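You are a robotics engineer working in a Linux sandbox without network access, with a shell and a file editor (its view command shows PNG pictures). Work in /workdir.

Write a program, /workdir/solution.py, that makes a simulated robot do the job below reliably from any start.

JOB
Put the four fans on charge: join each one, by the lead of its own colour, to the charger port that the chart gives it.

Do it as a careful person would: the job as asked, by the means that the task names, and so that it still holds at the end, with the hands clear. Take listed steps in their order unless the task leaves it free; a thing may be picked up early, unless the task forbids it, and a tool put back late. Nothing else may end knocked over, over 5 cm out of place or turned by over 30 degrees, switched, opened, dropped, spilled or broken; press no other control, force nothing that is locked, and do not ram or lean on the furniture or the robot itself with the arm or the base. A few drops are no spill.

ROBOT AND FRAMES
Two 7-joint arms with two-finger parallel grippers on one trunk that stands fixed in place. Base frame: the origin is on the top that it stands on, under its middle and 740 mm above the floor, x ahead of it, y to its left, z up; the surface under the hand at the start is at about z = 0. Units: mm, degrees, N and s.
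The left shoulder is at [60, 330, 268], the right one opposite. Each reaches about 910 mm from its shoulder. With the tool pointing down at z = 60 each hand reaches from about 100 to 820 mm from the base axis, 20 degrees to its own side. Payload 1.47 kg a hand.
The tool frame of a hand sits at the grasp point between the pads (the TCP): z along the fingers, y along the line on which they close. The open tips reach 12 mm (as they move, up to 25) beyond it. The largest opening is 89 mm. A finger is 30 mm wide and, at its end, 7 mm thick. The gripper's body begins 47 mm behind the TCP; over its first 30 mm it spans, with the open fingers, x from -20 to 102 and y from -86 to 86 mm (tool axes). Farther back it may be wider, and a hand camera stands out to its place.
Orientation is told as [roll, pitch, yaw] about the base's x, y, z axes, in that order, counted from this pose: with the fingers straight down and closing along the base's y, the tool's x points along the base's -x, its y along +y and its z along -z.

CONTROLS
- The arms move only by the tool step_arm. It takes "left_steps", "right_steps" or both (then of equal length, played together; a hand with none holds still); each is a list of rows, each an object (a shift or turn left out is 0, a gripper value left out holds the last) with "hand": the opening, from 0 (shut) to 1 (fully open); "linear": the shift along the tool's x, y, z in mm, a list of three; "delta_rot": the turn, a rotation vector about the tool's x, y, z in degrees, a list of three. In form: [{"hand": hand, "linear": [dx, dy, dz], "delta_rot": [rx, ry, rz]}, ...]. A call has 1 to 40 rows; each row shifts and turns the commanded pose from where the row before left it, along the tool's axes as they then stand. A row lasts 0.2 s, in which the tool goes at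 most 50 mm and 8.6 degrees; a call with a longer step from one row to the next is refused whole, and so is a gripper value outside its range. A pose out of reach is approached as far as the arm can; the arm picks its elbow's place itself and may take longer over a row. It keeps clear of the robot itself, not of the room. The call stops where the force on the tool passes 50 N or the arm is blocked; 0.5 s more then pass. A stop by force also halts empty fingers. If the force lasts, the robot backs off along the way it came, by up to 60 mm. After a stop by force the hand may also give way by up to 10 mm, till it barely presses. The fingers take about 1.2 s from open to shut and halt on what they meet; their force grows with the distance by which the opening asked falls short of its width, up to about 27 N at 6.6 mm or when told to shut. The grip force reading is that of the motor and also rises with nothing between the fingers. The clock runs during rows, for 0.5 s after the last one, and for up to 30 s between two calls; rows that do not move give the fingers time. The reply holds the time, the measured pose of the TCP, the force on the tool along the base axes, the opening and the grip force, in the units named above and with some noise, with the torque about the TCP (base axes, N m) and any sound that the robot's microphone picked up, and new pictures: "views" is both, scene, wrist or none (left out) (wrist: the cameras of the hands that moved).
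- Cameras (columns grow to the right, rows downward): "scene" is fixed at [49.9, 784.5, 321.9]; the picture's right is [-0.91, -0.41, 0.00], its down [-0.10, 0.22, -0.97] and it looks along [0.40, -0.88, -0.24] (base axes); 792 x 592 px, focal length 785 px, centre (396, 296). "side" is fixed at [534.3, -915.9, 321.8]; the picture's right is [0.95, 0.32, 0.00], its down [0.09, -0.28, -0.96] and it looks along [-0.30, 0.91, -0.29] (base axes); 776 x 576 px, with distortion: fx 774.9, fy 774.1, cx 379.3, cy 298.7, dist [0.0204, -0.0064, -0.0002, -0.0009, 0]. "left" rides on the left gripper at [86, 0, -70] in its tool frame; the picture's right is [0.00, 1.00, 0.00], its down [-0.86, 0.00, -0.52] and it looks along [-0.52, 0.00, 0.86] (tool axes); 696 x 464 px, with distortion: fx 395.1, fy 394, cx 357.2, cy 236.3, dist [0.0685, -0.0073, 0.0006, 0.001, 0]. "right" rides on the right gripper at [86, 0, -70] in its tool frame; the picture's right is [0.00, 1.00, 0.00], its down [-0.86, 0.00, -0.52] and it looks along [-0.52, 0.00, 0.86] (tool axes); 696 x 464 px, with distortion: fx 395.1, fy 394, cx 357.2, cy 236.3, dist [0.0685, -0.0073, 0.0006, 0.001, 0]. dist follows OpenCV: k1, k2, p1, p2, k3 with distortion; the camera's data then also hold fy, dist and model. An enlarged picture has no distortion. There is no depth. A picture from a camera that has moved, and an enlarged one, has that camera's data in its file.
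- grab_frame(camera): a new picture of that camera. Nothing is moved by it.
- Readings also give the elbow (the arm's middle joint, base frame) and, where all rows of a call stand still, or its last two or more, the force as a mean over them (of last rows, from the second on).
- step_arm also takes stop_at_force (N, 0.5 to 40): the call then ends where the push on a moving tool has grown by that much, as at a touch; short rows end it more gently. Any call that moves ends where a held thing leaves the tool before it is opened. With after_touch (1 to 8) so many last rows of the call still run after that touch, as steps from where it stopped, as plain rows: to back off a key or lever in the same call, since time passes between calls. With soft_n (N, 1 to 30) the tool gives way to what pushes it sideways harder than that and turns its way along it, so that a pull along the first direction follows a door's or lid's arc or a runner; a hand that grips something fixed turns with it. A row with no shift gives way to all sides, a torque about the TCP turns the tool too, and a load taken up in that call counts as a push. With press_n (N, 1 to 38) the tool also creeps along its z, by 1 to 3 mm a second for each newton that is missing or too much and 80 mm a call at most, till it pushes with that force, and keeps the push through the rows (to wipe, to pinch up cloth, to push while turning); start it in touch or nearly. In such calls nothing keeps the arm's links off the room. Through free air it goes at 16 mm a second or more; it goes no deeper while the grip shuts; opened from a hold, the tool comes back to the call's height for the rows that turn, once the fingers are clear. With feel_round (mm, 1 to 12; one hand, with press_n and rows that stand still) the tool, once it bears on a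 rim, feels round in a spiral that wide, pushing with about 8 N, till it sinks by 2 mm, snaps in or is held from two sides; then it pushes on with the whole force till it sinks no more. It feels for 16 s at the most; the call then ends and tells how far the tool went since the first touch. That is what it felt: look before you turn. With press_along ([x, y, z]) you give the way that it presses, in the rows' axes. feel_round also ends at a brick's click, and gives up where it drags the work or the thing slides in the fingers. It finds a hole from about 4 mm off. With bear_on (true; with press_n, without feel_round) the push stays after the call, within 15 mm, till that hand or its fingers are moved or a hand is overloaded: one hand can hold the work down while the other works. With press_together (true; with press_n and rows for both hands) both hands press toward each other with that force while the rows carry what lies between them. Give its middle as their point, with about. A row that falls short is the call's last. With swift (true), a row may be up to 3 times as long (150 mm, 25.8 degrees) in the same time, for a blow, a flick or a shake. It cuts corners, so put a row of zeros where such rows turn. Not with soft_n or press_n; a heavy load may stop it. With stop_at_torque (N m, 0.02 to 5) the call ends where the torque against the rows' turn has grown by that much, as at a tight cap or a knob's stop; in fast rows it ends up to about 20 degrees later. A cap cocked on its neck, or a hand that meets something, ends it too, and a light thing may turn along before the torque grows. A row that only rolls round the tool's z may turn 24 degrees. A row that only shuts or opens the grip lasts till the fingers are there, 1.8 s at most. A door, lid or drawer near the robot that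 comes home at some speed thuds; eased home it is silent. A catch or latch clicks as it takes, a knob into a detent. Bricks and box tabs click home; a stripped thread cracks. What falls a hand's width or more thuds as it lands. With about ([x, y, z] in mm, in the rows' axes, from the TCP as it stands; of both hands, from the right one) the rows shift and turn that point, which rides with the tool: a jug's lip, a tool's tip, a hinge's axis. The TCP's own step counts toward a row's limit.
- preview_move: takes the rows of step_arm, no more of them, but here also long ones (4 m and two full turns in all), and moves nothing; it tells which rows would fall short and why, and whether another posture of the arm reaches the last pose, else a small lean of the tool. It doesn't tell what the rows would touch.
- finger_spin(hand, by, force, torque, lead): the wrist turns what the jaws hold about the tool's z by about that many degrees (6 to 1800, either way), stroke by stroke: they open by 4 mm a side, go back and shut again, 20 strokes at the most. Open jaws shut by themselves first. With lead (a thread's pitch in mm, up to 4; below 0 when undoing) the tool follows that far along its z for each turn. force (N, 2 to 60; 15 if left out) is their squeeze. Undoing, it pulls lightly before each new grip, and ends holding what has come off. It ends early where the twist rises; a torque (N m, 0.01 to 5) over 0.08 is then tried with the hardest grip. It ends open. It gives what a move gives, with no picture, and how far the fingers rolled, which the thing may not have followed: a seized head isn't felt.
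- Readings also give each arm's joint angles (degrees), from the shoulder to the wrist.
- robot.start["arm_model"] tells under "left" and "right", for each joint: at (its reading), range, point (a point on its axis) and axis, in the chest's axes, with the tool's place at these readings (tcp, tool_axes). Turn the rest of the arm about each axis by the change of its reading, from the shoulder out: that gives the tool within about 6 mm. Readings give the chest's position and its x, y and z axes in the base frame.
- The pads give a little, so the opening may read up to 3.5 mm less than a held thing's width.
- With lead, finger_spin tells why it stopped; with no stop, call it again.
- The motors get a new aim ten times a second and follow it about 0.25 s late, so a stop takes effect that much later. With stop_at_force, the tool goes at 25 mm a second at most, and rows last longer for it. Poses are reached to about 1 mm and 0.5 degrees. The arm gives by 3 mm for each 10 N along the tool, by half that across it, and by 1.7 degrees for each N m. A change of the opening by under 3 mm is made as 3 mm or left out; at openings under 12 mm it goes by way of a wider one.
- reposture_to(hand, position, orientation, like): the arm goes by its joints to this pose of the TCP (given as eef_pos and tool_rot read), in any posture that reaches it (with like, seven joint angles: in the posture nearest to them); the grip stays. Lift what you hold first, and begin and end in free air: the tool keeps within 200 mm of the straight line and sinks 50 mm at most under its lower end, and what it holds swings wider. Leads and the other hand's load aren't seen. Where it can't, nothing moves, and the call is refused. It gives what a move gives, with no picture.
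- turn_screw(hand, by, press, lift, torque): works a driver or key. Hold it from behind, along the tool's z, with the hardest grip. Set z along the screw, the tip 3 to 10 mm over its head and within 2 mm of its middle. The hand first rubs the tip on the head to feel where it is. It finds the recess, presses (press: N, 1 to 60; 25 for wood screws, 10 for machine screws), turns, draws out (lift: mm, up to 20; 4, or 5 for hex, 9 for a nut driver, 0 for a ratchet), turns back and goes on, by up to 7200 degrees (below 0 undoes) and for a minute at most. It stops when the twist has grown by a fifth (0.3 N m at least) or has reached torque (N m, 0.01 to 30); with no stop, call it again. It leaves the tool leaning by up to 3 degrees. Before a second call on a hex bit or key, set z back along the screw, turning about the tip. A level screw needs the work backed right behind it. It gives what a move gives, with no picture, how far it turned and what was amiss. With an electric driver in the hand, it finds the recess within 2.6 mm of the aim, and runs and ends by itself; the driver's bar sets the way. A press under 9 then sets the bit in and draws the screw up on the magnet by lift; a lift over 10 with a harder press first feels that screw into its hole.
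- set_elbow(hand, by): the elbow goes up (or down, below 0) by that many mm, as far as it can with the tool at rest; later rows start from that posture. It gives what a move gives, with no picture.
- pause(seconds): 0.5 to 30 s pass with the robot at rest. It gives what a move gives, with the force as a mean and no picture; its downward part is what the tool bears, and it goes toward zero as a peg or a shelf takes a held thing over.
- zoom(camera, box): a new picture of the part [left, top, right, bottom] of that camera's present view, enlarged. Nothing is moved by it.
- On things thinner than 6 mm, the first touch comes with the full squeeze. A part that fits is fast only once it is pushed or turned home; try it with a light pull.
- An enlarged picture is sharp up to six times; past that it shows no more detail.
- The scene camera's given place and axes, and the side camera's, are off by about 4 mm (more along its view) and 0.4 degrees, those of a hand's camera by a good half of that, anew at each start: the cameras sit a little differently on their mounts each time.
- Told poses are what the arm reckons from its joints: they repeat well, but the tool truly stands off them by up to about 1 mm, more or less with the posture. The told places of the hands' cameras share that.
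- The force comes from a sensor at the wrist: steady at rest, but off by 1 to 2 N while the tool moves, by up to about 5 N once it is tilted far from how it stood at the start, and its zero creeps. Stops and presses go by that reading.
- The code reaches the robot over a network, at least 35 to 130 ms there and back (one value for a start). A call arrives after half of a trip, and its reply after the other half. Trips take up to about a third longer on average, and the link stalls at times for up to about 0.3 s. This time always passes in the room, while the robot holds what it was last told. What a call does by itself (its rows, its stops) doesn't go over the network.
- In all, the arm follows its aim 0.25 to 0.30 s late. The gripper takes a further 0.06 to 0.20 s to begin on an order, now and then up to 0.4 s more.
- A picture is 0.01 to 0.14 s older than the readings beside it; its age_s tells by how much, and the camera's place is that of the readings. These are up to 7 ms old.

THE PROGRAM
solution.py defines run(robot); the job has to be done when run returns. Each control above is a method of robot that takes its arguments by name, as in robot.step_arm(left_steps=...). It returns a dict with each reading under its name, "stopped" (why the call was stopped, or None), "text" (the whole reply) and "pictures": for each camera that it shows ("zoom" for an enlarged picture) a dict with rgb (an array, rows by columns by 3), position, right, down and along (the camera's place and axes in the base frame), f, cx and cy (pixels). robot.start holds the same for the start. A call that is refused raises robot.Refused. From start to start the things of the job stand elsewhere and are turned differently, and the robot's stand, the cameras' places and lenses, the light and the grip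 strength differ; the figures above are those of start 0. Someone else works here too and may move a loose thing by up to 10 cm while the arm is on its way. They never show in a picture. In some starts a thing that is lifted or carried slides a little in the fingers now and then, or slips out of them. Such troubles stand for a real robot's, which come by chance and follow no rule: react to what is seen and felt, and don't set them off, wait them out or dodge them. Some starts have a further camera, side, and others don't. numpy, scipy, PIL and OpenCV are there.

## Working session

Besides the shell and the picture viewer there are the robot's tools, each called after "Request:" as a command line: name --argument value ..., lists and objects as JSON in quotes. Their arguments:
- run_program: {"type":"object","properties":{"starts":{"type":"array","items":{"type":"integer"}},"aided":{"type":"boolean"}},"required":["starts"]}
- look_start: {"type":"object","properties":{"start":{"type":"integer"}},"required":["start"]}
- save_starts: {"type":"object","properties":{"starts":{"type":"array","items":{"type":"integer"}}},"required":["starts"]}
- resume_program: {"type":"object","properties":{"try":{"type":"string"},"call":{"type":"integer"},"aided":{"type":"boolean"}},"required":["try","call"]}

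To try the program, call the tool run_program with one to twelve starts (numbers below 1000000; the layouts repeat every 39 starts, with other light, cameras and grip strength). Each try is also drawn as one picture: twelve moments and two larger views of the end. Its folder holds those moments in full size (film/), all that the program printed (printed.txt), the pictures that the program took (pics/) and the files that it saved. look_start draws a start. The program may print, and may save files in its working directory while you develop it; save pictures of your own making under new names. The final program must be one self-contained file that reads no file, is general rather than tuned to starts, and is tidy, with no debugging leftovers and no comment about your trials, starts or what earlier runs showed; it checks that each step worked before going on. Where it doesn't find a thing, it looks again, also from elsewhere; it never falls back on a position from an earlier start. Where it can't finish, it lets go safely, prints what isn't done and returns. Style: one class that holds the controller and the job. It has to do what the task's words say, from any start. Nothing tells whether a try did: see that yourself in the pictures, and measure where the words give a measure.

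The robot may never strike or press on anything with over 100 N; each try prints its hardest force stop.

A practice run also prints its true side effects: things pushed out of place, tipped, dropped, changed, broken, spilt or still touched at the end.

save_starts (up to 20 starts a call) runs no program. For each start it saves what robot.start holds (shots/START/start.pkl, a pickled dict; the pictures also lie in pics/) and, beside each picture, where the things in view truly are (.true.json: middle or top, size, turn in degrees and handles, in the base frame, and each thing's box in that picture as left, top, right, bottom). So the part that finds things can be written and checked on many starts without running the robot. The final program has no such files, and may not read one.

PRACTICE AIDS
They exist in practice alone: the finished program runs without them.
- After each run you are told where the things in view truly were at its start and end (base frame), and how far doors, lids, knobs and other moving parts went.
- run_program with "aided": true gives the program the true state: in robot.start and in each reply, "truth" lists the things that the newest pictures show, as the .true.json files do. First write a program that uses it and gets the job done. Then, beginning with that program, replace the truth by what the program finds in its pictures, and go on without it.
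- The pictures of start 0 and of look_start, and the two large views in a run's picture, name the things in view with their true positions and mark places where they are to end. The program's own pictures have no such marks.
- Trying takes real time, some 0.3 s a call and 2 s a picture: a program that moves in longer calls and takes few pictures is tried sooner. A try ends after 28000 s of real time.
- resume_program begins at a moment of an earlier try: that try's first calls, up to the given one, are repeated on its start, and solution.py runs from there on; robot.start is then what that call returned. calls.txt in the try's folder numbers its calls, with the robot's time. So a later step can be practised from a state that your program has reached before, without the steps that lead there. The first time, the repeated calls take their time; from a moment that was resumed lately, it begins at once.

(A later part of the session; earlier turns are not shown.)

```bash
cd /workdir && sed -n 1,420p src/d_job.py
```

```text
    # -----------------------------------------------------------------------------------------
    # Getting to know the bench

    def calibrate(self, hand):
        """Finds the camera's colour cast and its true place on the hand."""
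        images = [self.lens[hand].rgb]
        for x, y in ((330, 400), (250, 480), (330, 250)):
            view = self.look_at(hand, np.array([x, SIDE[hand] * y, 0.0]), 450)
            if view is None:
                continue
            images.append(view.rgb)
            told = changed(self.in_tool(hand, view), rgb=np.max(images, 0))
            lens = fitted_lens(told)
            if lens is not None:
                self.lens[hand], self.mount[hand] = lens, compose(inverted(told), lens)
                self.gains[hand] = white_balance(images)
                log("mount", hand, self.mount[hand].place, np.degrees(turn_between(np.eye(3), self.mount[hand].axes)), self.gains[hand])  # DEBUG
                return
        raise Setback(f"the {hand} camera's place could not be checked")

    def survey(self, colours, charger):
        """Finds the fans of these colours and, if asked, the charger; so it knows each plug's socket."""
        colours = list(colours)
        for x, y in ((440, 90), (440, -90), (330, 90), (330, -90), (500, 220), (500, -220), (380, 280), (380, -280)):
            view = self.look_at(hand_near((x, y)), np.array([x, y, 0.0]), 500, slant=np.radians(20))
            if view is None:
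                continue
            if charger and (ports := find_ports(view)):
                self.ports, charger = ports, False
            found = {colour: fan for colour in colours if (fan := find_fan(view, colour))}
            self.fans.update(found)
            colours = [colour for colour in colours if colour not in found]
            log("survey", x, y, self.ports and self.ports[0].place, {c: (f.place, np.degrees(heading_of(f.axes[:, 0])).round(1)) for c, f in found.items()})  # DEBUG
            if not colours and not charger:
                break
        else:
            raise Setback("the charger and the four fans were not all found")
        self.chart = self.chart or self.find_chart()
        for colour, fan in self.fans.items():
            self.sockets[colour, "small"] = fan
            self.sockets[colour, "large"] = changed(self.ports[self.chart.ports[colour] - 1], colour=colour)
        self.furniture = furniture_solids(self.fans.values(), self.ports, self.chart)

    def find_chart(self):
        """Reads the chart that stands behind the fans."""
        middle = np.mean([fan.place for fan in self.fans.values()], 0) * [1, 1, 0]
        heading = heading_of(sum(fan.axes[:, 0] for fan in self.fans.values()))
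        for back, aside, slant in ((135, 0, 58), (135, 90, 50), (135, -90, 50), (220, 0, 58), (135, 0, 40)):
            foot = middle + upright(heading) @ [back, aside, 0]
            view = self.look_at(hand_near(foot), foot - chart_axes(heading)[:, 1] * 190, 440, [heading], np.radians(slant))
            chart = view and read_chart(view, foot, heading)
            log("chart", chart)  # DEBUG
            if chart:
                return chart
        raise Setback("the chart could not be read")

    def loose_plugs(self, view, key, middle, half):
        """The plugs of the key's colour that lie in plain view on the bench."""
        kinds = [kind for colour, kind in (key, other_end(key)) if (colour, kind) not in self.seated]
        return [plug for plug in find_plugs(view, key[0], kinds, middle, half)
                if distance_to(self.obstacles(), at_height(view, body_middle(plug), np.arange(5.0, 80, 8)[:, None])).min() > 1]

    def search(self, key):
        """Looks over the bench from one place after another until it sees the plug; or None."""
        colour, kind = key
        side = np.sign(self.fans[colour].place[1] - np.mean([fan.place[1] for fan in self.fans.values()]))
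        spots = [(x, y * sign) for sign in (side, -side)
                 for x, y in ((330, 330), (190, 170), (190, 480), (520, 400), (330, 90))]
        if key in self.last_seen:
            x, y, _ = self.last_seen[key]
            spots[:0] = [(max(x + ahead, 190), y + aside) for ahead, aside in ((60, 0), (120, 90), (120, -90))]
        doubtful = []
        for x, y in spots:
            view = self.look_at(hand_near((x, y)), np.array([x, y, 0.0]), 400, np.radians([0, 25, -25]), np.radians(8))
            if view is None:
                continue
            plugs = self.loose_plugs(view, key, seen_middle(view, 0), (380, 400))
            for plug in plugs: log("   seen", plug.colour, plug.kind, plug.flat, plug.place, np.degrees(heading_of(plug.axes[:, 0])), plug.all)  # DEBUG
            others = [plug for plug in plugs if plug.kind != kind and plug.support > 0.75]
            if others:
                self.last_seen[other_end(key)] = others[0].place
            told_apart = others or other_end(key) in self.seated
            plug = max((plug for plug in plugs if plug.kind == kind and (plug.flat or told_apart)),
                       key=lambda plug: plug.support, default=None)
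            if plug and (plug.support > 0.75 or any(np.linalg.norm(plug.place - place) < 6 for place in doubtful)):
                self.last_seen[key] = plug.place
                self.other_leads = other_lead_points(view, colour)
                return plug
            doubtful += [plug.place] if plug else []
        return None

    def pieces_of_lead(self, key):
        """Places where the plug's lead can be pinched, near the plug and away from other leads."""
        end = self.last_seen.get(key, self.sockets[key].place)
        middle = np.array([max(end[0] + 110, 200), end[1], 0.0])
        views = [self.look_at(hand_near(end), middle + shift, 400, np.radians([0, 25, -25]), np.radians(8))
                 for shift in ([0, 0, 0], [80, 0, 0], [30, 100 * SIDE[other_hand(hand_near(end))], 0])]
        views = [view for view in views if view]
        points = lead_points(views, key[0], middle, self.fans[key[0]]) if len(views) > 1 else []
        if len(points) < 20:
            return []
        self.other_leads = other_lead_points(views[0], key[0])
        pieces = [piece for piece in cord_pieces(points, end)
                  if 25 < piece.along < 170 and self.apart_from_leads(body_middle(piece)) > 14]
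        log("   pieces", len(points), end, [(body_middle(p).round(), round(p.along), round(np.degrees(heading_of(p.axes[:, 0])))) for p in pieces])  # DEBUG
        return sorted(pieces, key=lambda piece: abs(piece.along - 60))

    def apart_from_leads(self, points):
        return cKDTree(self.other_leads[:, :2]).query(points[..., :2])[0]

    # -----------------------------------------------------------------------------------------
    # Picking up and laying down

    def seat_postures(self, hand, socket, held, alone=False):
        """Postures from which the held plug can go straight down into the socket."""
        return joined(self.postures(hand, raised(tool, SOCKET_HOVER), held.across + 9, SOCKET_HOVER, alone)
                      for tool in seated_tools(socket, held))

    def pick_plans(self, thing, socket):
        """Hands, grips and postures that pick the thing and can take it to the socket, if any; best first."""
        options = []
        for hand in HANDS:
            for rank, grip in enumerate(seating_grips(thing) if socket else carrying_grips(thing)):
                picks, costs = self.postures(hand, raised(compose(thing, grip), PICK_HOVER),
                                             thing.across + 14, PICK_HOVER, alone=True)
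                costs += 0.12 * rank + max(0, -SIDE[hand] * thing.place[1]) / 200
                onward = [None] * len(picks)
                if socket and len(picks):
                    seats, seat_costs = self.seat_postures(hand, socket, changed(thing, **vars(inverted(grip))), True)
                    if not len(seats):
                        continue
                    further = seat_costs + self.effort(picks[:, None], seats)
                    costs, onward = costs + further.min(1), seats[further.argmin(1)]
                options += [(costs[i], hand, grip, picks[i], onward[i]) for i in np.argsort(costs)[:6]]
        for cost, hand, grip, pick, seat in sorted(options, key=lambda option: option[0])[:40]:
            if seat is None or self.route(hand, pick, seat, thing.across, alone=True):
                log("   plan", hand, np.degrees(grip.tilt), cost, np.degrees(pick).round(), seat is not None and np.degrees(seat).round())  # DEBUG
                yield hand, grip, pick

    def look_again(self, hand, key, plug):
        """The plug as it lies now, seen from close by."""
        self.rest()
        view = self.close_up(hand, body_middle(plug), 36)
        fits = [fit_lying(view, plug)] + self.loose_plugs(view, key, body_middle(plug), (50, 50))
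        seen = max((fit for fit in fits if fit.kind == plug.kind), key=lambda fit: fit.support)
        log("   close", seen.kind, seen.flat, seen.place, np.degrees(heading_of(seen.axes[:, 0])), [round(f.support, 2) for f in fits])  # DEBUG
        if seen.support < 0.7:
            raise Setback("it did not lie where it had been seen")
        return lying_plug(*key, seen.flat, body_middle(seen), heading_of(seen.axes[:, 0]))

    def hover_over(self, key, thing, socket):
        """Brings a hand over the thing; tells the hand, its grip, and the thing as it lies now."""
        for _ in range(3):
            for hand, grip, posture in islice(self.pick_plans(thing, socket), 6):
                self.go_home(other_hand(hand))
                self.set_opening(hand, thing.across + 18)
                if self.travel(hand, posture[None], np.zeros(1)):
                    break
            else:
                raise Awkward("no hand can take it where it lies")
            planned, thing = thing, thing if thing.along else self.look_again(hand, key, thing)
            if (thing.flat == planned.flat and np.linalg.norm(thing.place - planned.place) < 5
                    and thing.axes[:, 0] @ planned.axes[:, 0] > 0.99):
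                return hand, grip, thing
        raise Setback("it did not lie still")

    def take(self, key, thing, socket=None):
        """Pinches a plug or a piece of its lead and lifts it; with a socket, so that it can go in."""
        hand, grip, thing = self.hover_over(key, thing, socket)
        grasp = compose(thing, grip)
        self.set_opening(hand, thing.across + (14 if thing.along else 8))
        self.glide(hand, raised(grasp, 20))
        if not self.glide(hand, raised(grasp, 5), step=4, stop_at_force=8):
            self.glide(hand, raised(grasp, -5), step=1, stop_at_force=4)
        miss = self.pose(hand).place - grasp.place
        log("   touch", miss, self.force(hand))  # DEBUG
        self.lift(hand, 1.5)
        down = miss[2] < (5 if thing.along else 3) and np.linalg.norm(miss[:2]) < 2.5
        if down:
            self.set_opening(hand, 0)
        log("   shut", self.pose(hand).place - grasp.place, self.force(hand), self.opening(hand))  # DEBUG
        if not down or abs(self.opening(hand) - thing.across) > 2:
            self.picture(hand)  # DEBUG
            self.set_opening(hand, thing.across + 10)
            self.lift(hand, PICK_HOVER)
            raise Awkward("the fingers did not close on it")
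        place = self.in_tool(hand, raised(thing, np.clip(miss[2] + 1.0, -0.8, 0.5) + 0.2)).place * [1, 0, 1]
        self.held = changed(thing, key=key, hand=hand, place=place, axes=grip.axes.T)
        self.lift(hand, PICK_HOVER, step=20)

    def check_hold(self):
        """Measures anew how the plug sits in the fingers."""
        hand = self.held.hand
        guess = compose(self.pose(hand), self.held)
        view = self.close_up(hand, body_middle(guess), 28)
        fit = fit_plug(view, guess, [5, 0.5, 3, 0.01, 0.1, 0.01], [6, 3, 1.5, 0.8, 0.6])  # DEBUG
        log("   loose", compose(inverted(guess), fit).place, np.degrees(turn_between(guess.axes, fit.axes)), fit.support, self.opening(hand))  # DEBUG
        fit = fit_plug(view, guess, [5, 0.5, 0.05, 0.002, 0.002, 0.005], [6, 3, 1.5, 0.8, 0.6])
        t = self.truth.get(f"{guess.kind} {guess.colour} plug")  # DEBUG
        log("   tight", compose(inverted(guess), fit).place, fit.support, t and (compose(inverted(fit), Record(place=np.array(t["centre"]), axes=np.eye(3))).place, t["tilt"]))  # DEBUG
        if fit.support > 0.6:
            self.held = self.in_tool(hand, fit)

    def free_spots(self):
        """Poses on the bench in which the held plug would be easy to pick; the best first."""
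        held, anchor = self.held, self.anchor(self.held.key)
        xs, ys = grid((175, 490), 35)
        middles = np.stack([xs + 325, ys, 0 * xs], -1).reshape(-1, 3)
        spots = []
        for heading in np.radians(np.arange(0, 360, 30)):
            plug = lying_plug(*held.key, held.flat, np.zeros(3), heading)
            tool = compose(plug, seating_grips(plug)[0])
            pinches = middles - level(heading) * held.along
            room = np.minimum(self.hand_room(middles + tool.place, tool.axes, 30),
                              distance_to(self.obstacles(), middles + plug.place) - 20)
            usable, natural = room > 15, level(np.pi)
            if anchor is not None:
                usable &= np.linalg.norm(pinches - anchor, axis=1) < SLACK_REACH - 50 - held.along
                natural = unit(middles - anchor)
            costs = (np.linalg.norm(pinches - self.pose(held.hand).place * [1, 1, 0], axis=1) / 250
                     - natural @ level(heading) + np.maximum(45 - room, 0) / 25
                     + np.maximum(40 - self.apart_from_leads(middles), 0) / 15 + self.random.uniform(0, 0.4, len(room)))
            spots += [(cost, middle, heading) for cost, middle in zip(costs[usable], middles[usable])]
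        for _, middle, heading in sorted(spots, key=lambda spot: spot[0])[:60]:
            yield lying_plug(*held.key, held.flat, middle, heading)

    def lay_down(self):
        """Lays what is held on a free part of the bench."""
        held, hand = self.held, self.held.hand
        for plug in self.free_spots():
            spot = shifted(plug, [-held.along, 0, (held.height - plug.height) / 2])
            rest = compose(spot, inverted(held))
            goals, costs = self.postures(hand, raised(rest, PICK_HOVER), held.across + 14, PICK_HOVER - 4)
            if len(goals) and any(self.pick_plans(plug, self.sockets[held.key])) and self.travel(hand, goals, costs):
                log("   lay", plug.place, np.degrees(heading_of(plug.axes[:, 0])))  # DEBUG
                self.glide(hand, raised(rest, 25))
                break
        else:
            log("   NO SPOT")  # DEBUG
            self.glide(hand, raised(self.pose(hand), 55 - self.pose(hand).place[2]), step=5, stop_at_force=4)
        if not self.state["stopped"]:
            self.glide(hand, raised(self.pose(hand), -40), step=2, stop_at_force=4)
        self.lift(hand, 1.5)
        self.last_seen[held.key] = shifted(compose(self.pose(hand), held), [held.along, 0, 0]).place
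        self.let_go(PICK_HOVER)

    def let_go(self, height):
        """Opens the fingers, draws them back and lifts the hand."""
        held, self.held = self.held, None
        self.set_opening(held.hand, held.across + 9)
        self.glide(held.hand, raised(shifted(self.pose(held.hand), [0, 0, -20]), 10), step=15)
        self.lift(held.hand, height)

    # -----------------------------------------------------------------------------------------
    # Putting a plug in

    def over(self, socket, height):
        """The tool's pose that has the held plug so high over its home, turned as it is now."""
        axes = self.pose(self.held.hand).axes
        return raised(max(seated_tools(socket, self.held), key=lambda tool: np.trace(axes.T @ tool.axes)), height)

    def locate(self, socket):
        """The socket where the lines of sight to its slot meet, or None."""
        hand, sights, found = self.held.hand, [], socket
        for height, aside in ((SOCKET_HOVER, 0), (40, 0), (75, 25), (75, -25)):
            self.glide(hand, shifted(self.over(found, height), [0, aside, 0]), still=2)
            reach = 4 if any(sight.support > 0.85 for sight in sights) else 12
            view = self.close_up(hand, found.place, reach + 12)
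            slot = find_slot(view, found, reach)
            log("   slot", slot and (slot.place, np.degrees(heading_of(slot.axes[:, 0])).round(1), slot.contrast.round(2), slot.support.round(2)))  # DEBUG
            if slot:
                sights.append(changed(slot, ray=unit(slot.place - view.place)))
                best = max(sights, key=lambda sight: sight.support)
                sights = [sight for sight in sights if np.linalg.norm(sight.place - best.place) < 3]
                found = changed(slot if slot.support > 0.85 else found, place=meeting_point(sights, socket.place))
            if sum(sight.support for sight in sights) > 1.65:
                break
        log("   socket", found.place)  # DEBUG
        return found if sights else None

    def brush(self, socket):
        """Sweeps the plug's nose crosswise just over the slot, to clear a lead that lies on it."""
        hand, skim = self.held.hand, self.over(socket, PLUGS[socket.kind].nose + 1.5)
        for way in ([7, 8, 0], [7, -8, 0]):
            start, end = (changed(skim, place=skim.place + sign * socket.axes @ way) for sign in (1, -1))
            self.glide(hand, raised(start, 10))
            if not self.glide(hand, start, step=2, stop_at_force=3):
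                self.glide(hand, end, step=3, stop_at_force=4)
            self.lift(hand, 10)

    def push(self, socket, force, feel):
        """Pushes the plug down into the socket, feeling for it if asked; tells whether it snapped in."""
        hand = self.held.hand
        self.glide(hand, self.over(socket, 24), step=15)
        self.glide(hand, self.over(socket, 13), step=5)
        log("   over", self.pose(hand).place - self.over(socket, 0).place, self.force(hand))  # DEBUG
        if feel:
            self.act("step_arm", **{f"{hand}_steps": [{}] * 5}, press_n=force, feel_round=4,
                     press_along=self.held.axes[:, 0].tolist())
        else:
            self.glide(hand, self.over(socket, -18), step=1, stop_at_force=force)
        snapped = self.heard("snap")
        log("   pushed", force, feel, self.pose(hand).place - self.over(socket, 0).place, self.force(hand), snapped)  # DEBUG
        if not snapped: self.picture(hand)  # DEBUG
        self.lift(hand, 0.25 * max(self.force(hand)[2] - 3, 0) + (0 if snapped else 20), step=3)
        return snapped

    def insert(self, key):
        """Takes the held plug to its socket, pushes it home and lets go."""
        hand = self.held.hand
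        self.check_hold()
        if not self.travel(hand, *self.seat_postures(hand, self.sockets[key], self.held)):
            raise Setback("its socket could not be reached")
        for attempt, (force, feel) in enumerate(((20, False), (26, False), (24, True))):
            if attempt == 1:
                self.brush(socket)
            socket = self.locate(self.sockets[key])
            if socket is None:
                self.lift(hand, 40)
                self.lay_down()
                self.survey([key[0]] if key[1] == "small" else [], charger=key[1] == "large")
                raise Setback("its socket was not where it had been")
            self.check_hold()
            if self.push(socket, force, feel):
                self.sockets[key] = socket
                self.seated.add(key)
                self.let_go(SOCKET_HOVER)
                self.picture(hand)  # DEBUG
                return
        self.lift(hand, SOCKET_HOVER - 20)
        raise Setback("it did not snap in")

    # -----------------------------------------------------------------------------------------
    # The job

    def bring_out(self, key, plug):
        """Takes a plug that lies awkwardly or out of sight by any grip, or else by its lead."""
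        if plug:
            with suppress(Awkward):
                return self.take(key, plug)
        for piece in self.pieces_of_lead(key)[:8]:
            with suppress(Awkward):
                return self.take(key, piece)

    def connect(self, key):
        """Makes one attempt to put the plug into its socket."""
        plug = self.search(key)
        try:
            if plug is None:
                raise Awkward("it was not found")
            self.take(key, plug, self.sockets[key])
        except Awkward as why:
            log("   awkward", why)  # DEBUG
            self.bring_out(key, plug)
            raise
        self.insert(key)

    def inspect(self):
        """Looks at the sockets, and counts a plug as loose again if its slot is bare."""
        self.popped = False
        middle = np.mean([socket.place for socket in self.sockets.values()], 0)
        for aside in (60, -60):
            point = middle + [70, aside, 0]
            hand = hand_near(point)
            if self.look_at(hand, point, 420, slant=np.radians(20)) is None:
                continue
            for key in sorted(self.seated):
                view = self.close_up(hand, self.sockets[key].place, 30)
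                slot = find_slot(view, self.sockets[key], 4)
                log("   inspect", key, slot and (slot.contrast, slot.support))  # DEBUG
                if slot and slot.support > 0.85:
                    self.seated.remove(key)

    def connect_all(self, setbacks):
        """Puts in the large plugs, then the small ones, the outer ones first; a stubborn one has to wait."""
        middle = np.mean([socket.place for socket in self.sockets.values()], 0)
        while True:
            keys = [key for key in self.sockets if key not in self.seated and len(setbacks[key]) < MOST_ATTEMPTS]
            if not keys:
                return
            key = min(keys, key=lambda key: (len(setbacks[key]) // 4, key[1], -abs(self.sockets[key].place[1] - middle[1])))
            log("==", key, self.calls, self.state["time"], time.process_time())  # DEBUG
            try:
                self.connect(key)
                setbacks[key].append("it came out again")
            except Setback as why:
                log("SETBACK", key, why)  # DEBUG
                setbacks[key].append(str(why))
                with suppress(Setback):
                    if self.held:
                        self.lay_down()
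            if self.popped or len(self.seated) == len(self.sockets):
                self.inspect()

    def run(self):
        setbacks = {(colour, kind): [] for colour in COLOURS for kind in PLUGS}
        try:
            for hand in HANDS:
                self.calibrate(hand)
            self.survey(COLOURS, charger=True)
            self.connect_all(setbacks)
        except Setback as why:
            print(f"Stopped: {why}.")
        for hand in HANDS:
            self.go_home(hand)
        for (colour, kind), reasons in setbacks.items():
            if (colour, kind) not in self.seated:
                print(f"Not done: the {kind} {colour} plug is not in its socket; {(reasons or ['it was not tried'])[-1]}.")
        if len(self.seated) == len(setbacks):
            print("All four fans are on charge.")
        print([(c[0] + k[0], r[:-1]) for (c, k), r in setbacks.items() if len(r) > 1])  # DEBUG


def run(robot):
    FanCharging(robot).run()
```

```bash
cd /workdir && cat src/b_see.py && cat src/b2_things.py
```

```text
# ---------------------------------------------------------------------------------------------
# Pictures

def as_view(picture):
    """A picture with its camera, as the robot tells it."""
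    axes = frame(picture["right"], picture["along"])
    return Record(rgb=picture["rgb"].astype(np.float32) / 255, axes=axes,
                  place=np.array(picture["position"], float),
                  focal=np.array([picture["f"], picture.get("fy", picture["f"])]),
                  centre=np.array([picture["cx"], picture["cy"]]),
                  dist=np.array(picture.get("dist", np.zeros(5)), float))


def project(view, points):
    local = (points - view.place) @ view.axes
    depth = np.maximum(local[..., 2], 1.0)
    x, y = np.clip(local[..., 0] / depth, -1.8, 1.8), np.clip(local[..., 1] / depth, -1.8, 1.8)
    k1, k2, p1, p2, k3 = view.dist
    square = x * x + y * y
    gain = 1 + square * (k1 + square * (k2 + square * k3))
    bent = np.stack([x * gain + 2 * p1 * x * y + p2 * (square + 2 * x * x),
                     y * gain + p1 * (square + 2 * y * y) + 2 * p2 * x * y], -1)
    return bent * view.focal + view.centre


def in_picture(view, pixels, border=0.0):
    size = np.array(view.rgb.shape[1::-1]) - 1
    return ((pixels >= border) & (pixels <= size - border)).all(-1)


def pixel_size(view, point):
    """How many mm a pixel covers at the point."""
    return max((point - view.place) @ view.axes[:, 2], 1.0) / view.focal[0]


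def sample(image, pixels):
    """The image's values at a grid of pixels; zero outside."""
    pixels = pixels.astype(np.float32)
    return cv2.remap(image, pixels[..., 0], pixels[..., 1], cv2.INTER_LINEAR)


def grid(half, step):
    """The x of a grid's columns and the y of its rows, each as a grid."""
    return np.meshgrid(*(np.arange(-round(h / step), round(h / step) + 1) * step for h in half))


def rectify(view, middle, axes, half, step):
    """The view laid flat on a plane, and its points: columns run along the axes' x, rows along y."""
    xs, ys = grid(half, step)
    points = middle + xs[..., None] * axes[:, 0] + ys[..., None] * axes[:, 1]
    blur = max(0.5 * step / pixel_size(view, middle), 0.6)
    return sample(cv2.GaussianBlur(view.rgb, (0, 0), blur), project(view, points)), points


def at_height(view, point, height):
    """Where the line of sight through the point has this height."""
    return view.place + (point - view.place) * (height - view.place[2]) / (point[..., 2:] - view.place[2])


def white_balance(images):
    """The gains that make the bright, nearly grey parts of the images grey."""
    pixels = np.concatenate([image.reshape(-1, 3) for image in images])
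    top = pixels.max(1)
    grey = pixels[(top > 0.4) & (top < 0.97) & (pixels.min(1) > 0.8 * top)]
    return np.median(grey[:, 1:2] / grey, axis=0) if len(grey) > 500 else np.ones(3, np.float32)


def tint(rgb, colour):
    """How far each pixel leans to the colour; it is linear, so blurred edges keep their place."""
    return rgb @ np.float32(COLOURS[colour].weights)


def colour_mask(rgb, colour):
    hue, saturation, value = cv2.split(cv2.cvtColor(rgb, cv2.COLOR_RGB2HSV))
    low, high = COLOURS[colour].hue
    return ((hue - low) % 360 < high - low) & (saturation > COLOURS[colour].saturation) & (value > 0.15)


def white_mask(rgb):
    top = rgb.max(-1)
    grey = (rgb.min(-1) > 0.8 * top) & (top > 0.25)
    return grey & (top > 0.6 * np.percentile(top[grey], 90)) if grey.any() else grey


def disc(radius):
    size = 2 * int(round(radius)) + 1
    return cv2.getStructuringElement(cv2.MORPH_ELLIPSE, (size, size))


def match_shape(mask, points, covers, reach, margin, headings):
    """The best place and heading of a flat shape on a rectified mask, and a score of at most 1.

    covers(x, y) tells the shape's footprint, which lies within the reach; around it, a band as
    wide as the margin has to be bare.
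    """
    step = np.linalg.norm(points[0, 1] - points[0, 0])
    xs, ys = grid((reach + margin,) * 2, step)
    best = Record(score=-np.inf)
    for heading in headings:
        cos, sin = np.cos(heading), np.sin(heading)
        inside = covers(xs * cos + ys * sin, ys * cos - xs * sin)
        band = cv2.dilate(inside.astype(np.uint8), disc(margin / step)).astype(bool) & ~inside
        weights = (inside / inside.sum() - band / band.sum()).astype(np.float32)
        scores = cv2.filter2D(mask.astype(np.float32), -1, weights, borderType=cv2.BORDER_CONSTANT)
        at = np.unravel_index(scores.argmax(), scores.shape)
        if scores[at] > best.score:
            best = Record(score=float(scores[at]), place=points[at], heading=heading)
    return best


def edge_offsets(signal, pixels, normals, reach):
    """How far along its normal from each pixel the signal falls most steeply, and how steeply."""
    steps = np.arange(-np.ceil(reach) - 2, np.ceil(reach) + 2.1, 0.5)
    profiles = sample(signal, pixels[:, None] + steps[:, None] * normals[:, None])
    fall = -gaussian_filter1d(profiles, 2.0, axis=1, order=1, mode="nearest")
    at = fall[:, 4:-4].argmax(1) + 4
    before, peak, after = (fall[np.arange(len(at)), at + i] for i in (-1, 0, 1))
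    bend = np.minimum(before - 2 * peak + after, -1e-9)
    return steps[at] + 0.5 * np.clip(0.5 * (before - after) / bend, -0.5, 0.5), peak


def fit_outline(view, signal, outline, place, axes, spread, reaches):
    """Moves a rigid model until its outline lies where the signal falls, and tells its new pose.

    outline(eye) gives points of the outline as seen from the eye, each with a second point just
    beside it that has the model to its right; all in the model's frame. spread is how far the
    model may be off (three shifts, three turns) and the reaches (mm) narrow the search in turn.
    "support" is the share of the outline that has found an edge.
    """
    def pixels_of(local, change):
        return project(view, place + (change[:3] + local @ turn(change[3:]).T) @ axes.T)

    signal = cv2.GaussianBlur(signal, (0, 0), 0.7)
    spread, change = np.array(spread, float), np.zeros(6)
    for reach in reaches:
        local, beside = outline(((view.place - place) @ axes - change[:3]) @ turn(change[3:]))
        size = pixel_size(view, place + local.mean(0) @ axes.T)
        pixels = pixels_of(local, change)
        normals = unit(pixels_of(beside, change) - pixels) @ [[0, -1], [1, 0]]
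        offsets, strength = edge_offsets(signal, pixels, normals, max(reach / size, 1.5))
        seen = in_picture(view, pixels, 3) & (strength > max(0.2 * np.percentile(strength, 75), 0.002))
        targets, slack = pixels + offsets[:, None] * normals, max(reach / size / 4, 0.4)

        def errors(scaled):
            misses = ((pixels_of(local, scaled * spread) - targets) * normals).sum(1) / slack
            return np.concatenate([seen * np.sign(misses) * np.sqrt(np.log1p(misses ** 2)), scaled])

        solved = least_squares(errors, change / spread, method="lm")
        change = solved.x * spread
    support = (seen & (np.abs(solved.fun[:-6]) < 1.2)).mean()
    return Record(place=place + axes @ change[:3], axes=axes @ turn(change[3:]), support=support)


def along_segments(starts, ends, spacing):
    """Points along the segments, and for each a point a little farther on."""
    points, beside = [], []
    for start, end in zip(starts, ends):
        count = max(int(np.linalg.norm(end - start) / spacing), 1)
        points.append(start + (np.arange(count)[:, None] + 0.5) / count * (end - start))
        beside.append(points[-1] + 0.2 * unit(end - start))
    return np.vstack(points), np.vstack(beside)


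# ---------------------------------------------------------------------------------------------
# Finding the things

def fitted_lens(lens):
    """The hand's camera where it truly sits, told by the open fingers in its picture; or None."""
    edges = (np.concatenate([FINGER_EDGES, FINGER_EDGES[:, ::-1] * [1, -1, 1]]) - lens.place) @ lens.axes
    outline = along_segments(edges[:, 0], edges[:, 1], 1.0)
    fit = fit_outline(lens, -np.minimum(lens.rgb.max(-1), 0.5), lambda eye: outline, lens.place, lens.axes,
                      [2, 2, 4, 0.0015, 0.0015, 0.002], [7, 3, 1, 0.5])
    back = lens.axes @ fit.axes.T
    if fit.support < 0.75:
        return None
    return changed(lens, place=lens.place + back @ (lens.place - fit.place), axes=back @ lens.axes)


def slot_shade(rgb, socket):
    """What a slot lacks: colour on a fan, light on the charger."""
    return rgb.mean(-1) if socket.kind == "large" else np.maximum(tint(rgb, socket.colour), 0)


def fit_slot(view, slot):
    """The slot's exact pose from its outline, of which a lead may hide a part."""
    corners = np.array([(1, 1, 0), (1, -1, 0), (-1, -1, 0), (-1, 1, 0)]) * np.append(PLUGS[slot.kind].slot, 0) / 2
    outline = along_segments(corners, np.roll(corners, -1, 0), 0.4)
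    fit = fit_outline(view, -slot_shade(view.rgb, slot), lambda eye: outline, slot.place, slot.axes,
                      [1.5, 1.5, 1e-3, 1e-4, 1e-4, 0.02], [1.8, 1.0, 0.6])
    return changed(slot, **vars(fit))


def find_slot(view, socket, reach):
    """The socket's slot within the reach of where it is expected, or None."""
    half = np.array(PLUGS[socket.kind].slot) / 2
    step = float(np.clip(pixel_size(view, socket.place) / 2, 0.15, 0.3))
    flat, points = rectify(view, socket.place, socket.axes, half + reach + 3, step)
    shade = slot_shade(flat, socket)
    shade = shade / max(np.percentile(shade, 60), 0.03)

    def mean_over(size, shift=(0, 0)):
        blurred = cv2.blur(shade, tuple(2 * int(length / 2 / step) + 1 for length in size))
        return np.roll(blurred, (int(round(shift[1] / step)), int(round(shift[0] / step))), (0, 1))

    sides = [mean_over((1.5, 2 * half[1] - 2), (sign * (half[0] + 1.3), 0)) for sign in (1, -1)]
    sides += [mean_over((2 * half[0] - 1, 1.5), (0, sign * (half[1] + 1.3))) for sign in (1, -1)]
    contrast = np.sort(sides, 0)[:3].mean(0) - mean_over(2 * half)
    contrast[np.linalg.norm(points - socket.place, axis=-1) > reach] = 0
    fits = []
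    while contrast.max() > 0.08 and len(fits) < 4 and not any(fit.support > 0.85 for fit in fits):
        place = points[np.unravel_index(contrast.argmax(), contrast.shape)]
        fits.append(fit_slot(view, changed(socket, place=place)))
        fits[-1].contrast = contrast.max()  # DEBUG
        contrast[np.linalg.norm(points - place, axis=-1) < 3] = 0
    return max((fit for fit in fits if fit.support > 0.5), key=lambda fit: fit.support, default=None)


def meeting_point(sights, expected):
    """The point nearest to the lines of sight to a slot, at about the height where it is expected."""
    weights = [(np.eye(3) - np.outer(sight.ray, sight.ray)) * sight.support ** 4 for sight in sights]
    weights.append(0.04 * np.outer(UP, UP))
    places = [sight.place for sight in sights] + [expected]
    return np.linalg.solve(sum(weights), sum(weight @ place for weight, place in zip(weights, places)))


def fan_covers(x, y):
    """A fan's footprint about its socket."""
    return (((x > -HANDLE_LENGTH) & (x < FAN_HEAD_OFFSET) & (np.abs(y) < HANDLE_HALF_WIDTH))
            | (np.hypot(x - FAN_HEAD_OFFSET, y) < FAN_HEAD_RADIUS))


def seen_middle(view, height):
    """The point of this height in the middle of the view."""
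    return at_height(view, view.place + view.axes[:, 2], height)


def find_fan(view, colour):
    """The socket of the fan of this colour, or None."""
    flat, points = rectify(view, seen_middle(view, FAN_TOP), np.eye(3), (360, 360), 3.0)
    reach = FAN_HEAD_OFFSET + FAN_HEAD_RADIUS
    rough = match_shape(colour_mask(flat, colour), points, fan_covers, reach, 15, np.radians(np.arange(0, 360, 10)))
    flat, points = rectify(view, rough.place, np.eye(3), (135, 135), 1.2)
    fan = match_shape(colour_mask(flat, colour), points, fan_covers, reach, 8,
                      rough.heading + np.radians(np.arange(-7, 8)))
    if fan.score < 0.7:
        return None
    socket = Record(kind="small", colour=colour, place=fan.place, axes=upright(fan.heading))
    slot = find_slot(view, socket, 11)
    return slot if slot and slot.support > 0.7 else socket


def find_ports(view):
    """The charger's sockets in the order of their numbers, or None.

    They are numbered from left to right as seen from the wider side of the row.
    """
    def covers(x, y):
        return (np.abs(x) < CHARGER_HALF[0]) & (np.abs(y) < CHARGER_HALF[1])

    flat, points = rectify(view, seen_middle(view, CHARGER_TOP), np.eye(3), (360, 360), 3.0)
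    box = match_shape(white_mask(flat), points, covers, np.hypot(*CHARGER_HALF), 18, np.radians(np.arange(0, 180, 4)))
    along = ((PORT_COUNT - 1) / 2 - np.arange(PORT_COUNT)) * PORT_PITCH
    for heading in (box.heading, box.heading + np.pi):
        axes = upright(heading)
        slots = [find_slot(view, Record(kind="large", place=box.place + axes @ [PORT_OFFSET, y, 0], axes=axes), 11)
                 for y in along]
        places = np.array([slot.place if slot else box.place for slot in slots])
        good = np.array([slot is not None for slot in slots])
        while good.sum() >= PORT_COUNT - 2:
            slope, middle = np.polyfit(along[good], places[good], 1)
            row = middle + along[:, None] * slope
            misses = np.linalg.norm(places - row, axis=1) * good
            if misses.max() < 1.0 and abs(np.linalg.norm(slope) - 1) < 0.03:
                axes = upright(heading_of(slope) - np.pi / 2)
                return [Record(kind="large", place=place, axes=axes) for place in row]
            good[misses.argmax()] = False
    return None


def chart_axes(heading):
    """The axes of a chart that leans back towards the heading: x to the right, y down its face."""
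    up = level(heading) * np.sin(CHART_LEAN) + UP * np.cos(CHART_LEAN)
    right = np.cross(level(heading), UP)
    return np.stack([right, -up, np.cross(up, right)], 1)


def read_digit(ink):
    """The digit that the mask is most like, and how well they agree."""
    def blurred(mask):
        return cv2.GaussianBlur(cv2.resize(np.float32(mask), (18, 30), interpolation=cv2.INTER_AREA), (0, 0), 1.2).ravel()

    likeness = {digit: np.corrcoef(blurred(ink), blurred([[c == "#" for c in row] for row in rows.split()]))[0, 1]
                for digit, rows in DIGITS.items()}
    digit = max(likeness, key=likeness.get)
    return digit, likeness[digit]


def last_glyph(view, middle, axes):
    """The mask of the last large glyph in a row of the chart and its height over the row's middle."""
    step = 0.6
    grey = rectify(view, middle + axes[:, 0] * 125, axes, (78, 26), step)[0].mean(-1)
    ink = grey < (np.percentile(grey, 8) + np.percentile(grey, 80)) / 2
    _, labels, stats, _ = cv2.connectedComponentsWithStats(ink.astype(np.uint8))
    glyphs = [(left, top, wide, tall, label) for label, (left, top, wide, tall, _) in enumerate(stats)
              if label and abs(tall * step - DIGIT_HEIGHT) < 5 and wide * step > 7 and 0 < top < len(ink) - tall]
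    if len(glyphs) < 2 or max(glyphs)[2] * step > 0.8 * DIGIT_HEIGHT or max(glyphs)[0] * step < 95:
        return None
    left, top, wide, tall, label = max(glyphs)
    return labels[top:top + tall, left:left + wide] == label, (len(ink) / 2 - top - tall / 2) * step


def read_chart(view, foot, heading):
    """The chart near this foot and heading: its true ones and each colour's port; or None."""
    def icon_covers(x, y):
        return (np.hypot(x, y) < 20) | ((x > 0) & (x < 63) & (np.abs(y) < 8))

    axes = chart_axes(heading)
    for _ in range(3):
        flat, points = rectify(view, foot - axes[:, 1] * CHART_LENGTH / 2, axes, (380, 260), 1.5)
        icons = {colour: match_shape(colour_mask(flat, colour), points, icon_covers, 65, 6, [0]) for colour in COLOURS}
        rows = dict(zip(sorted(icons, key=lambda colour: icons[colour].place[2]), CHART_ROWS))
        feet = np.array([at_height(view, icons[colour].place, row * np.cos(CHART_LEAN)) + axes[:, 1] * row
                         for colour, row in rows.items()])
        corner = np.median(feet, 0)
        foot = corner + axes[:, 0] * ICON_OFFSET
    if min(icon.score for icon in icons.values()) < 0.5 or np.abs(feet - corner).max() > 25:
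        return None
    middle = corner - axes[:, 1] * np.mean(CHART_ROWS)
    readings = []
    for heading in heading + np.radians(np.arange(-24, 25, 1.5)):
        axes = chart_axes(heading)
        foot = middle + axes @ [ICON_OFFSET, np.mean(CHART_ROWS), 0]
        glyphs = [last_glyph(view, foot - axes[:, 1] * row, axes) for row in rows.values()]
        if None not in glyphs:
            ports, likeness = zip(*(read_digit(ink) for ink, _ in glyphs))
            if min(likeness) > 0.6 and len(set(ports)) == len(ports):
                readings.append(Record(foot=foot, heading=heading, ports=dict(zip(rows, ports)),
                                       misfit=np.abs([rise for _, rise in glyphs]).sum()))
    return min(readings, key=lambda reading: reading.misfit, default=None)


def lying_plug(colour, kind, flat, middle, heading):
    """A plug that lies on the bench with the middle of its body over this point."""
    across, height = (PLUGS[kind].width, BODY_THICKNESS)[::1 if flat else -1]
    return Record(colour=colour, kind=kind, flat=flat, across=across, height=height, along=0.0, axes=upright(heading),
                  place=np.append(middle[:2], height / 2) + level(heading) * BODY_LENGTH / 2)


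def body_middle(plug):
    return plug.place - plug.axes[:, 0] * BODY_LENGTH / 2


def fit_plug(view, guess, spread, reaches):
    """The plug's pose from the outline of its body, less the part behind its boot."""
    half = np.array([BODY_LENGTH, guess.across, guess.height]) / 2 - BODY_ROUNDING
    middle = np.array([-BODY_LENGTH / 2, 0, 0])
    corners = middle + half * (2 * np.array(list(np.ndindex(2, 2, 2))) - 1)
    around = np.array([(0, np.cos(a), np.sin(a)) for a in np.radians(np.arange(0, 360, 15))])

    def outline(eye):
        rims = np.vstack([corner + BODY_ROUNDING * around @ frame(corner - eye, [1, 0.01, 0.02]).T for corner in corners])
        sight = frame(middle - eye, [1, 0.01, 0.02])
        flat = (rims - eye) @ sight
        hull = rims[ConvexHull(flat[:, 1:] / flat[:, :1]).vertices]
        points, beside = along_segments(hull, np.roll(hull, -1, 0), 0.8)
        clear = (points[:, 0] > BODY_ROUNDING - BODY_LENGTH) | (np.abs(points @ sight[:, 1]) > 4.3)
        return points[clear], beside[clear]

    fit = fit_outline(view, tint(view.rgb, guess.colour), outline, guess.place, guess.axes, spread, reaches)
    return changed(guess, **vars(fit))


def fit_lying(view, guess):
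    """The pose of a plug that lies on the bench, from a guess that is a few mm off at most."""
    return fit_plug(view, guess, [3, 3, 0.1, 0.005, 0.005, 0.1], [3.5, 1.8, 1.0])


def plug_covers(x, y):
    """The footprint of a plug of middling width with its boot, about the middle of its body."""
    behind = -BODY_LENGTH / 2 - x
    return (((np.abs(x) < BODY_LENGTH / 2) & (np.abs(y) < 7.0))
            | ((behind >= 0) & (behind < BOOT_LENGTH + 6) & (np.abs(y) < 3.3 - behind / 10)))


def lead_mask(flat, colour):
    """Where a lead is in a view rectified to mm; glare leaves only the rim of a plug coloured."""
    mask = colour_mask(flat, colour).astype(np.uint8)
    washed_out = cv2.morphologyEx(mask, cv2.MORPH_CLOSE, disc(10)) & (flat.min(-1) > 0.55)
    return cv2.morphologyEx(mask | washed_out, cv2.MORPH_CLOSE, disc(1))


def plug_shapes(view, colour, middle, half):
    """The places and headings of the patches of this colour that are shaped like a plug."""
    flat, points = rectify(view, np.append(middle[:2], BODY_THICKNESS * 0.75), np.eye(3), half, 1.0)
    mask = lead_mask(flat, colour)
    thick = cv2.morphologyEx(mask, cv2.MORPH_OPEN, disc(3))
    _, labels, stats, centres = cv2.connectedComponentsWithStats(thick)
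    for label, (column, row) in enumerate(centres.astype(int)):
        if not label or stats[label, cv2.CC_STAT_AREA] > 1500:
            continue
        near = np.s_[max(row - 60, 0):row + 61, max(column - 60, 0):column + 61]
        left = labels[near] == label
        while left.sum() > 90:
            own = mask[near] & cv2.dilate(left.astype(np.uint8), disc(18))
            shape = match_shape(own, points[near], plug_covers, 30, 4, np.radians(np.arange(0, 360, 8)))
            x, y, _ = np.moveaxis((points[near] - shape.place) @ upright(shape.heading), -1, 0)
            body = (np.abs(x + 4) < 22) & (np.abs(y) < 11)
            if shape.score < 0.35 or not (left & body).any():
                break
            yield shape
            left &= ~body
            mask[near][body] = 0


def find_plugs(view, colour, kinds, middle, half):
    """The plugs of this colour and these kinds on the bench, within the half sizes of the middle.

    On their sides the kinds look alike, and the first of them is assumed.
    """
    found = []
    for shape in plug_shapes(view, colour, middle, half):
        size = pixel_size(view, shape.place)
        guesses = [(kind, True) for kind in kinds] + [(kinds[0], False)]
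        fits = [fit_lying(view, lying_plug(colour, kind, flat, shape.place, shape.heading)) for kind, flat in guesses]
        best = max(fits, key=lambda fit: fit.support + 0.1 * fit.flat)
        best.all = np.array([f.support for f in fits])  # DEBUG
        ends = project(view, best.place - np.outer([0, BODY_LENGTH], best.axes[:, 0]))
        if best.support > 0.55 and in_picture(view, ends, 6 / size).all():
            found.append(best)
    return found


def other_lead_points(view, colour):
    """Points of the bench that are hidden from the camera by leads of the other colours."""
    flat, points = rectify(view, seen_middle(view, CORD_THICKNESS), np.eye(3), (380, 400), 1.5)
    return points[np.any([colour_mask(flat, other) for other in COLOURS if other != colour], 0)]


def lead_points(views, colour, middle, fan):
    """Points in space that have the lead's colour in all the views, the fan of that colour aside."""
    def off_the_fan(view, points):
        x, y, _ = np.moveaxis((at_height(view, points, FAN_TOP - 12) - fan.place) @ fan.axes, -1, 0)
        return ~np.any([fan_covers(x + dx, y + dy) for dx in (-14, 0, 14) for dy in (-14, 0, 14)], 0)

    masks = []
    for view in views:
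        flat, points = rectify(view, np.append(middle[:2], 0), np.eye(3), (330, 330), 1.0)
        masks.append(np.float32(lead_mask(flat, colour) & off_the_fan(view, points)))
    lines = at_height(views[0], points[masks[0] > 0], np.arange(0.0, 130, 1.5)[:, None, None])
    if not lines.size:
        return np.empty((0, 3))
    agreement = np.ones(lines.shape[:2])
    for view, mask in zip(views[1:], masks[1:]):
        agreement *= sample(cv2.GaussianBlur(mask, (0, 0), 1.5), (at_height(view, lines, 0) - points[0, 0])[..., :2])
    best = agreement.argmax(0)
    return lines[best, np.arange(len(best))][agreement.max(0) > 0.2]


def cord_pieces(points, end):
    """Level pieces of a lead, as things to pinch, each with its distance from the end along the lead."""
    _, kept = np.unique(np.floor(points / 2.5), axis=0, return_index=True)
    points = points[kept]
    tree = cKDTree(points)
    along = dijkstra(tree.sparse_distance_matrix(tree, 11.0).tocsr(), indices=tree.query(end)[1])
    along = np.minimum(along, 100 + 2 * np.linalg.norm(points - end, axis=1))
    pieces = []
    for index in np.argsort(along):
        near = np.array(tree.query_ball_point(points[index], 15.0))
        middle = points[near].mean(0)
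        if len(near) < 10 or any(np.linalg.norm(middle - body_middle(piece)) < 14 for piece in pieces):
            continue
        _, spread, (way, _, _) = np.linalg.svd(points[near] - middle, full_matrices=False)
        if spread[0] > 1.5 * spread[1] and abs(way[2]) < 0.5:
            heading = heading_of(way * -np.sign((points[near] - middle) @ way @ (along[near] - along[index]) + 1e-9))
            pieces.append(Record(place=middle + level(heading) * BODY_LENGTH / 2, axes=upright(heading),
                                 flat=True, across=CORD_THICKNESS, height=CORD_THICKNESS, along=along[index]))
    return pieces
```

```bash
cd /workdir && ls; ls runs; cat lg.sh build.sh exp.sh e3.py fx.py cl.py; nproc
```

```text
build.sh
cl.py
dv.py
e1.py
e2.py
e3.py
exp.sh
exp1.py
fake.py
fx.py
keep.pkl
kin.py
lg.sh
lib.py
m1.py
m10.py
m11.py
m12.py
m13.py
m14.py
m15.py
m16.py
m17.py
m18.py
m19.py
m2.py
m20.py
m3.py
m4.py
m5.py
m6.py
m7.py
m8.py
m9.py
ms.py
pics
runs
sh.py
sheet.py
shots
solution.py
src
src_v1
start0
t1.py
t2.py
t3.py
tl.py
v
003_start0
004_start0
005_start0
006_start0
007_start0
008_start0
008_start13
008_start16
008_start2
008_start21
008_start24
008_start6
008_start8
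009_start0
009_start16
009_start2
009_start6
010_start2
011_start16
012_start2
013_start1
013_start12
013_start3
013_start4
013_start7
013_start9
014_start0
014_start1
014_start16
014_start2
014_start21
014_start3
014_start6
014_start8
015_start0
015_start3
015_start6
015_start8
#!/bin/sh
# usage: lg.sh run_start [extra-grep-v]
grep -v "^      pic\|^      at\|^mount\|^survey\|^chart\|   seen\|   plan\|stopped in row .* the force on the tool changed${2:+\|$2}" runs/$1/log.txt | sed 's/np.float64//g;s/np.float32//g;s/array//g;s/  */ /g' | cut -c1-190 | uniq
#!/bin/sh
cd /workdir && cat src/a_head.py src/b_see.py src/b2_things.py src/c_move.py ${1:-src/d_job.py} > solution.py && python -m pyflakes solution.py 2>/dev/null; python -c "import solution"
#!/bin/sh
cd /workdir && cat src/d_job.py $1 > /tmp/job.py && ./build.sh /tmp/job.py


def run(robot):
    j = FanCharging(robot)
    for h in HANDS: j.calibrate(h)
    j.survey(COLOURS, charger=True)
    variant = int(abs(robot.start["left_eef_pos"][0]) * 10) % 2
    def nudge(hand, v, **o):
        j.act("step_arm", **{f"{hand}_steps": [{"linear": (np.array(v, float) @ j.pose(hand).axes).tolist()}, {}, {}]}, **o)
    for key in (("blue", "small"), ("pink", "large")) if variant else (("pink", "small"), ("blue", "large")):
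        log("==", key, j.calls)
        try:
            j.take(key, j.search(key), j.sockets[key])
        except Setback as why:
            log("SETBACK", why); continue
        hand = j.held.hand
        j.check_hold()
        j.travel(hand, *j.seat_postures(hand, j.sockets[key], j.held))
        socket = j.locate(j.sockets[key]); j.check_hold()
        home = j.over(socket, 0); nose = PLUGS[key[1]].nose
        lean = np.sign(-home.axes[0, 2]); log("lean", lean, hand, np.degrees(j.joints(hand)).round())
        def show(tag):
            log("  ", tag, j.pose(hand).place - home.place, np.degrees(turn_between(home.axes, j.pose(hand).axes)), "F", j.force(hand) - zero, "T", (np.array(j.state[f"{hand}_wrist_torque"]) - tz) * 10, "snap" if j.heard("snap") else "")
        for off in (0, 1, -1, 2, -2):
            j.glide(hand, changed(home, place=home.place + [off, 0, nose + 5]), step=8)
            j.glide(hand, changed(home, place=home.place + [off, 0, nose + 1]), step=3, still=3)
            zero, tz = j.force(hand), np.array(j.state[f"{hand}_wrist_torque"])
            show(f"off {off}")
            for i in range(int(nose) + 2):
                nudge(hand, [0, 0, -1]); show("   ")
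                if (j.force(hand) - zero)[2] > 3 or np.abs(j.force(hand) - zero)[:2].max() > 4: break
            nudge(hand, [0, 0, i + 2]); show("out")
        j.check_hold()
        j.glide(hand, raised(home, nose + 5), step=8)
        j.glide(hand, raised(home, nose + 1), step=3, still=3)
        zero, tz = j.force(hand), np.array(j.state[f"{hand}_wrist_torque"])
        for i in range(26):
            f = j.force(hand) - zero
            nudge(hand, [*np.clip(0.15 * f[:2], -0.7, 0.7), -1]); show("push")
            if j.heard("snap") or (j.force(hand) - zero)[2] > 22: break
        j.check_hold()
        for i in range(8):
            nudge(hand, [0, 0, 1]); show("back")
            if (j.force(hand) - zero)[2] < 1: break
        j.seated.add(key); j.let_go(SOCKET_HOVER)
import sys,re
from m15 import nums
for l in open(f'runs/{sys.argv[1]}/log.txt'):
    if ' F ' in l:
        tag=l[:l.index('[')].strip(); n=nums(l[l.index('['):])
        print(f'{tag:7s}','%5.1f%5.1f%5.1f |%5.1f|%5.1f%5.1f%5.1f |%5.1f%5.1f'%(*n[:3],n[4],*n[6:9],*n[9:11]),'SNAP' if 'snap' in l else '')
    elif re.match(r'==|lean|   tight|   socket',l): print(re.sub(r'array|  +',' ',l.strip())[:110])
# pictures before a log line matching the pattern
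import sys,re,glob,cv2
from sheet import sheet
run,pat,cols,w=sys.argv[1],sys.argv[2],int(sys.argv[3]),int(sys.argv[4]); back=int(sys.argv[5]) if len(sys.argv)>5 else 1
skip=int(sys.argv[6]) if len(sys.argv)>6 else 0
ims=[];names=[]
for d in sorted(glob.glob(f'runs/{run}*')):
    fs=[f for f in sorted(glob.glob(d+'/pics/*.png'),key=lambda f:int(f.split('/')[-1].split('_')[0])) if not f.split('/')[-1].startswith('000')]
    k=0;seen=set();key=''
    for l in open(d+'/log.txt'):
        if l.startswith('      pic'): k+=1
        if l.startswith('=='): key=''.join(x[0] for x in re.findall(r"'(\w+)'",l))
        if re.search(pat,l) and (key not in seen or skip<0):
            seen.add(key)
            for b in range(back,0,-1):
                if k-b<len(fs): ims.append(cv2.imread(fs[k-b])[:,:,::-1]); names.append(f"{d.split('start')[1]} {key} {fs[k-b].split('/')[-1][:-4]}")
ims,names=ims[max(skip,0):][:24],names[max(skip,0):][:24]
sheet(ims,cols,w,'v/o.png',names); print(len(ims))
2
```

```bash
cd /workdir && for s in 0 1 2 3 6 8 16 21; do echo "### $s"; grep -E "^==|SETBACK" runs/014_start$s/log.txt | sed -E "s/\('([a-z])[a-z]*', '([a-z])[a-z]*'\)/\1\2/" | awk '/^==/{printf "\n%s@%d", $2,$4} /SETBACK/{ $1="";$2=""; printf " X%s", substr($0,1,26)}' | head -18 | tr '\n' ';'; echo; done
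```

```text
### 0
;yl@31;tl@87 X  it did not snap in;tl@216;pl@310 X  it did not snap in;pl@431 X  it did not snap in;tl@561 X  it was not found;tl@714;pl@789 X  it did not snap in;pl@910 X  it did not snap in;bl@1013;bs@1064;ps@1111 X  the fingers did not clos;ps@1302 X  no hand can take it wher;ps@1371 X  it did not snap in;ps@1484 X  it did not lie where it ;ys@1508 X  its socket was not where;ys@1648 X  it was not found;
### 1
;yl@30;tl@107 X  it did not snap in;tl@228 X  it did not snap in;tl@344 X  no hand can take it wher;tl@390 X  it did not lie where it ;pl@405 X  it did not snap in;pl@522 X  it did not snap in;pl@639 X  it did not lie where it ;pl@666 X  it did not lie where it ;bl@690;bs@746;ps@796 X  it slipped out of the fi;ps@829 X  it slipped out of the fi;ps@859 X  it did not snap in;ps@982 X  it was not found;ys@1071 X  it did not snap in;ys@1199 X  no hand can take it wher;
### 2
;yl@40;tl@92 X  no hand can take it wher;tl@152 X  it did not snap in;tl@302 X  it did not snap in;tl@420 X  it did not lie where it ;pl@457 X  it was not found;pl@521 X  it was not found;pl@588 X  it was not found;pl@657 X  it did not snap in;bl@776 X  it did not snap in;bl@889 X  it did not lie where it ;bl@908 X  it did not lie where it ;bl@926 X  it did not lie where it ;bs@947;ps@1049;ys@1129 X  it did not snap in;ys@1237 X  no hand can take it wher;
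### 3
;yl@26 X  it did not snap in;yl@149;tl@193;pl@247;bl@305;bs@358;ps@405;ys@460 X  it did not snap in;ys@576 X  no hand can take it wher;ys@625;ts@674
### 6
;yl@41;tl@101;pl@156;bl@237 X  the fingers did not clos;bl@317 X  the fingers did not clos;bl@375 X  the fingers did not clos;bl@433 X  the fingers did not clos;bs@480 X  the fingers did not clos;bs@563;ps@613 X  no hand can take it wher;ps@654 X  it did not snap in;ps@777 X  no hand can take it wher;ps@819 X  no hand can take it wher;ys@856;ts@908 X  its socket could not be ;ts@954 X  it did not snap in;ts@1065 X  it did not snap in;
### 8
;yl@32;tl@87;pl@141;bl@195;bs@250 X  no hand can take it wher;bs@267 X  no hand can take it wher;bs@282 X  no hand can take it wher;bs@297 X  no hand can take it wher;ps@312 X  no hand can take it wher;ps@370 X  no hand can take it wher;ps@424 X  its socket could not be ;ps@477;ys@529 X  it did not snap in;ys@637 X  its socket was not where;ys@774 X  it was not found;ys@843 X  it was not found;ts@913 X  it did not snap in;
### 16
;yl@45 X  it was not found;yl@140 X  no hand can take it wher;yl@199 X  no hand can take it wher;yl@233 X  no hand can take it wher;tl@248 X  it did not snap in;tl@385 X  it did not snap in;tl@493;pl@565 X  it did not snap in;pl@679 X  it did not lie where it ;pl@695 X  it did not lie where it ;pl@714 X  it did not lie where it ;bl@732;bs@784 X  no hand can take it wher;bs@823 X  no hand can take it wher;bs@857 X  no hand can take it wher;bs@894 X  no hand can take it wher;ps@926 X  no hand can take it wher;
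### 21
;yl@45;tl@97 X  it did not snap in;tl@230;pl@282 X  no hand can take it wher;pl@327;bl@377 X  it did not snap in;bl@501 X  it did not lie where it ;bl@514 X  it did not lie where it ;bl@528 X  it did not lie where it ;bs@542;ps@592 X  no hand can take it wher;ps@609 X  no hand can take it wher;ps@621 X  no hand can take it wher;ps@635 X  no hand can take it wher;ys@649 X  it did not snap in;ys@760 X  it did not snap in;ys@869 X  it did not lie where it ;
```

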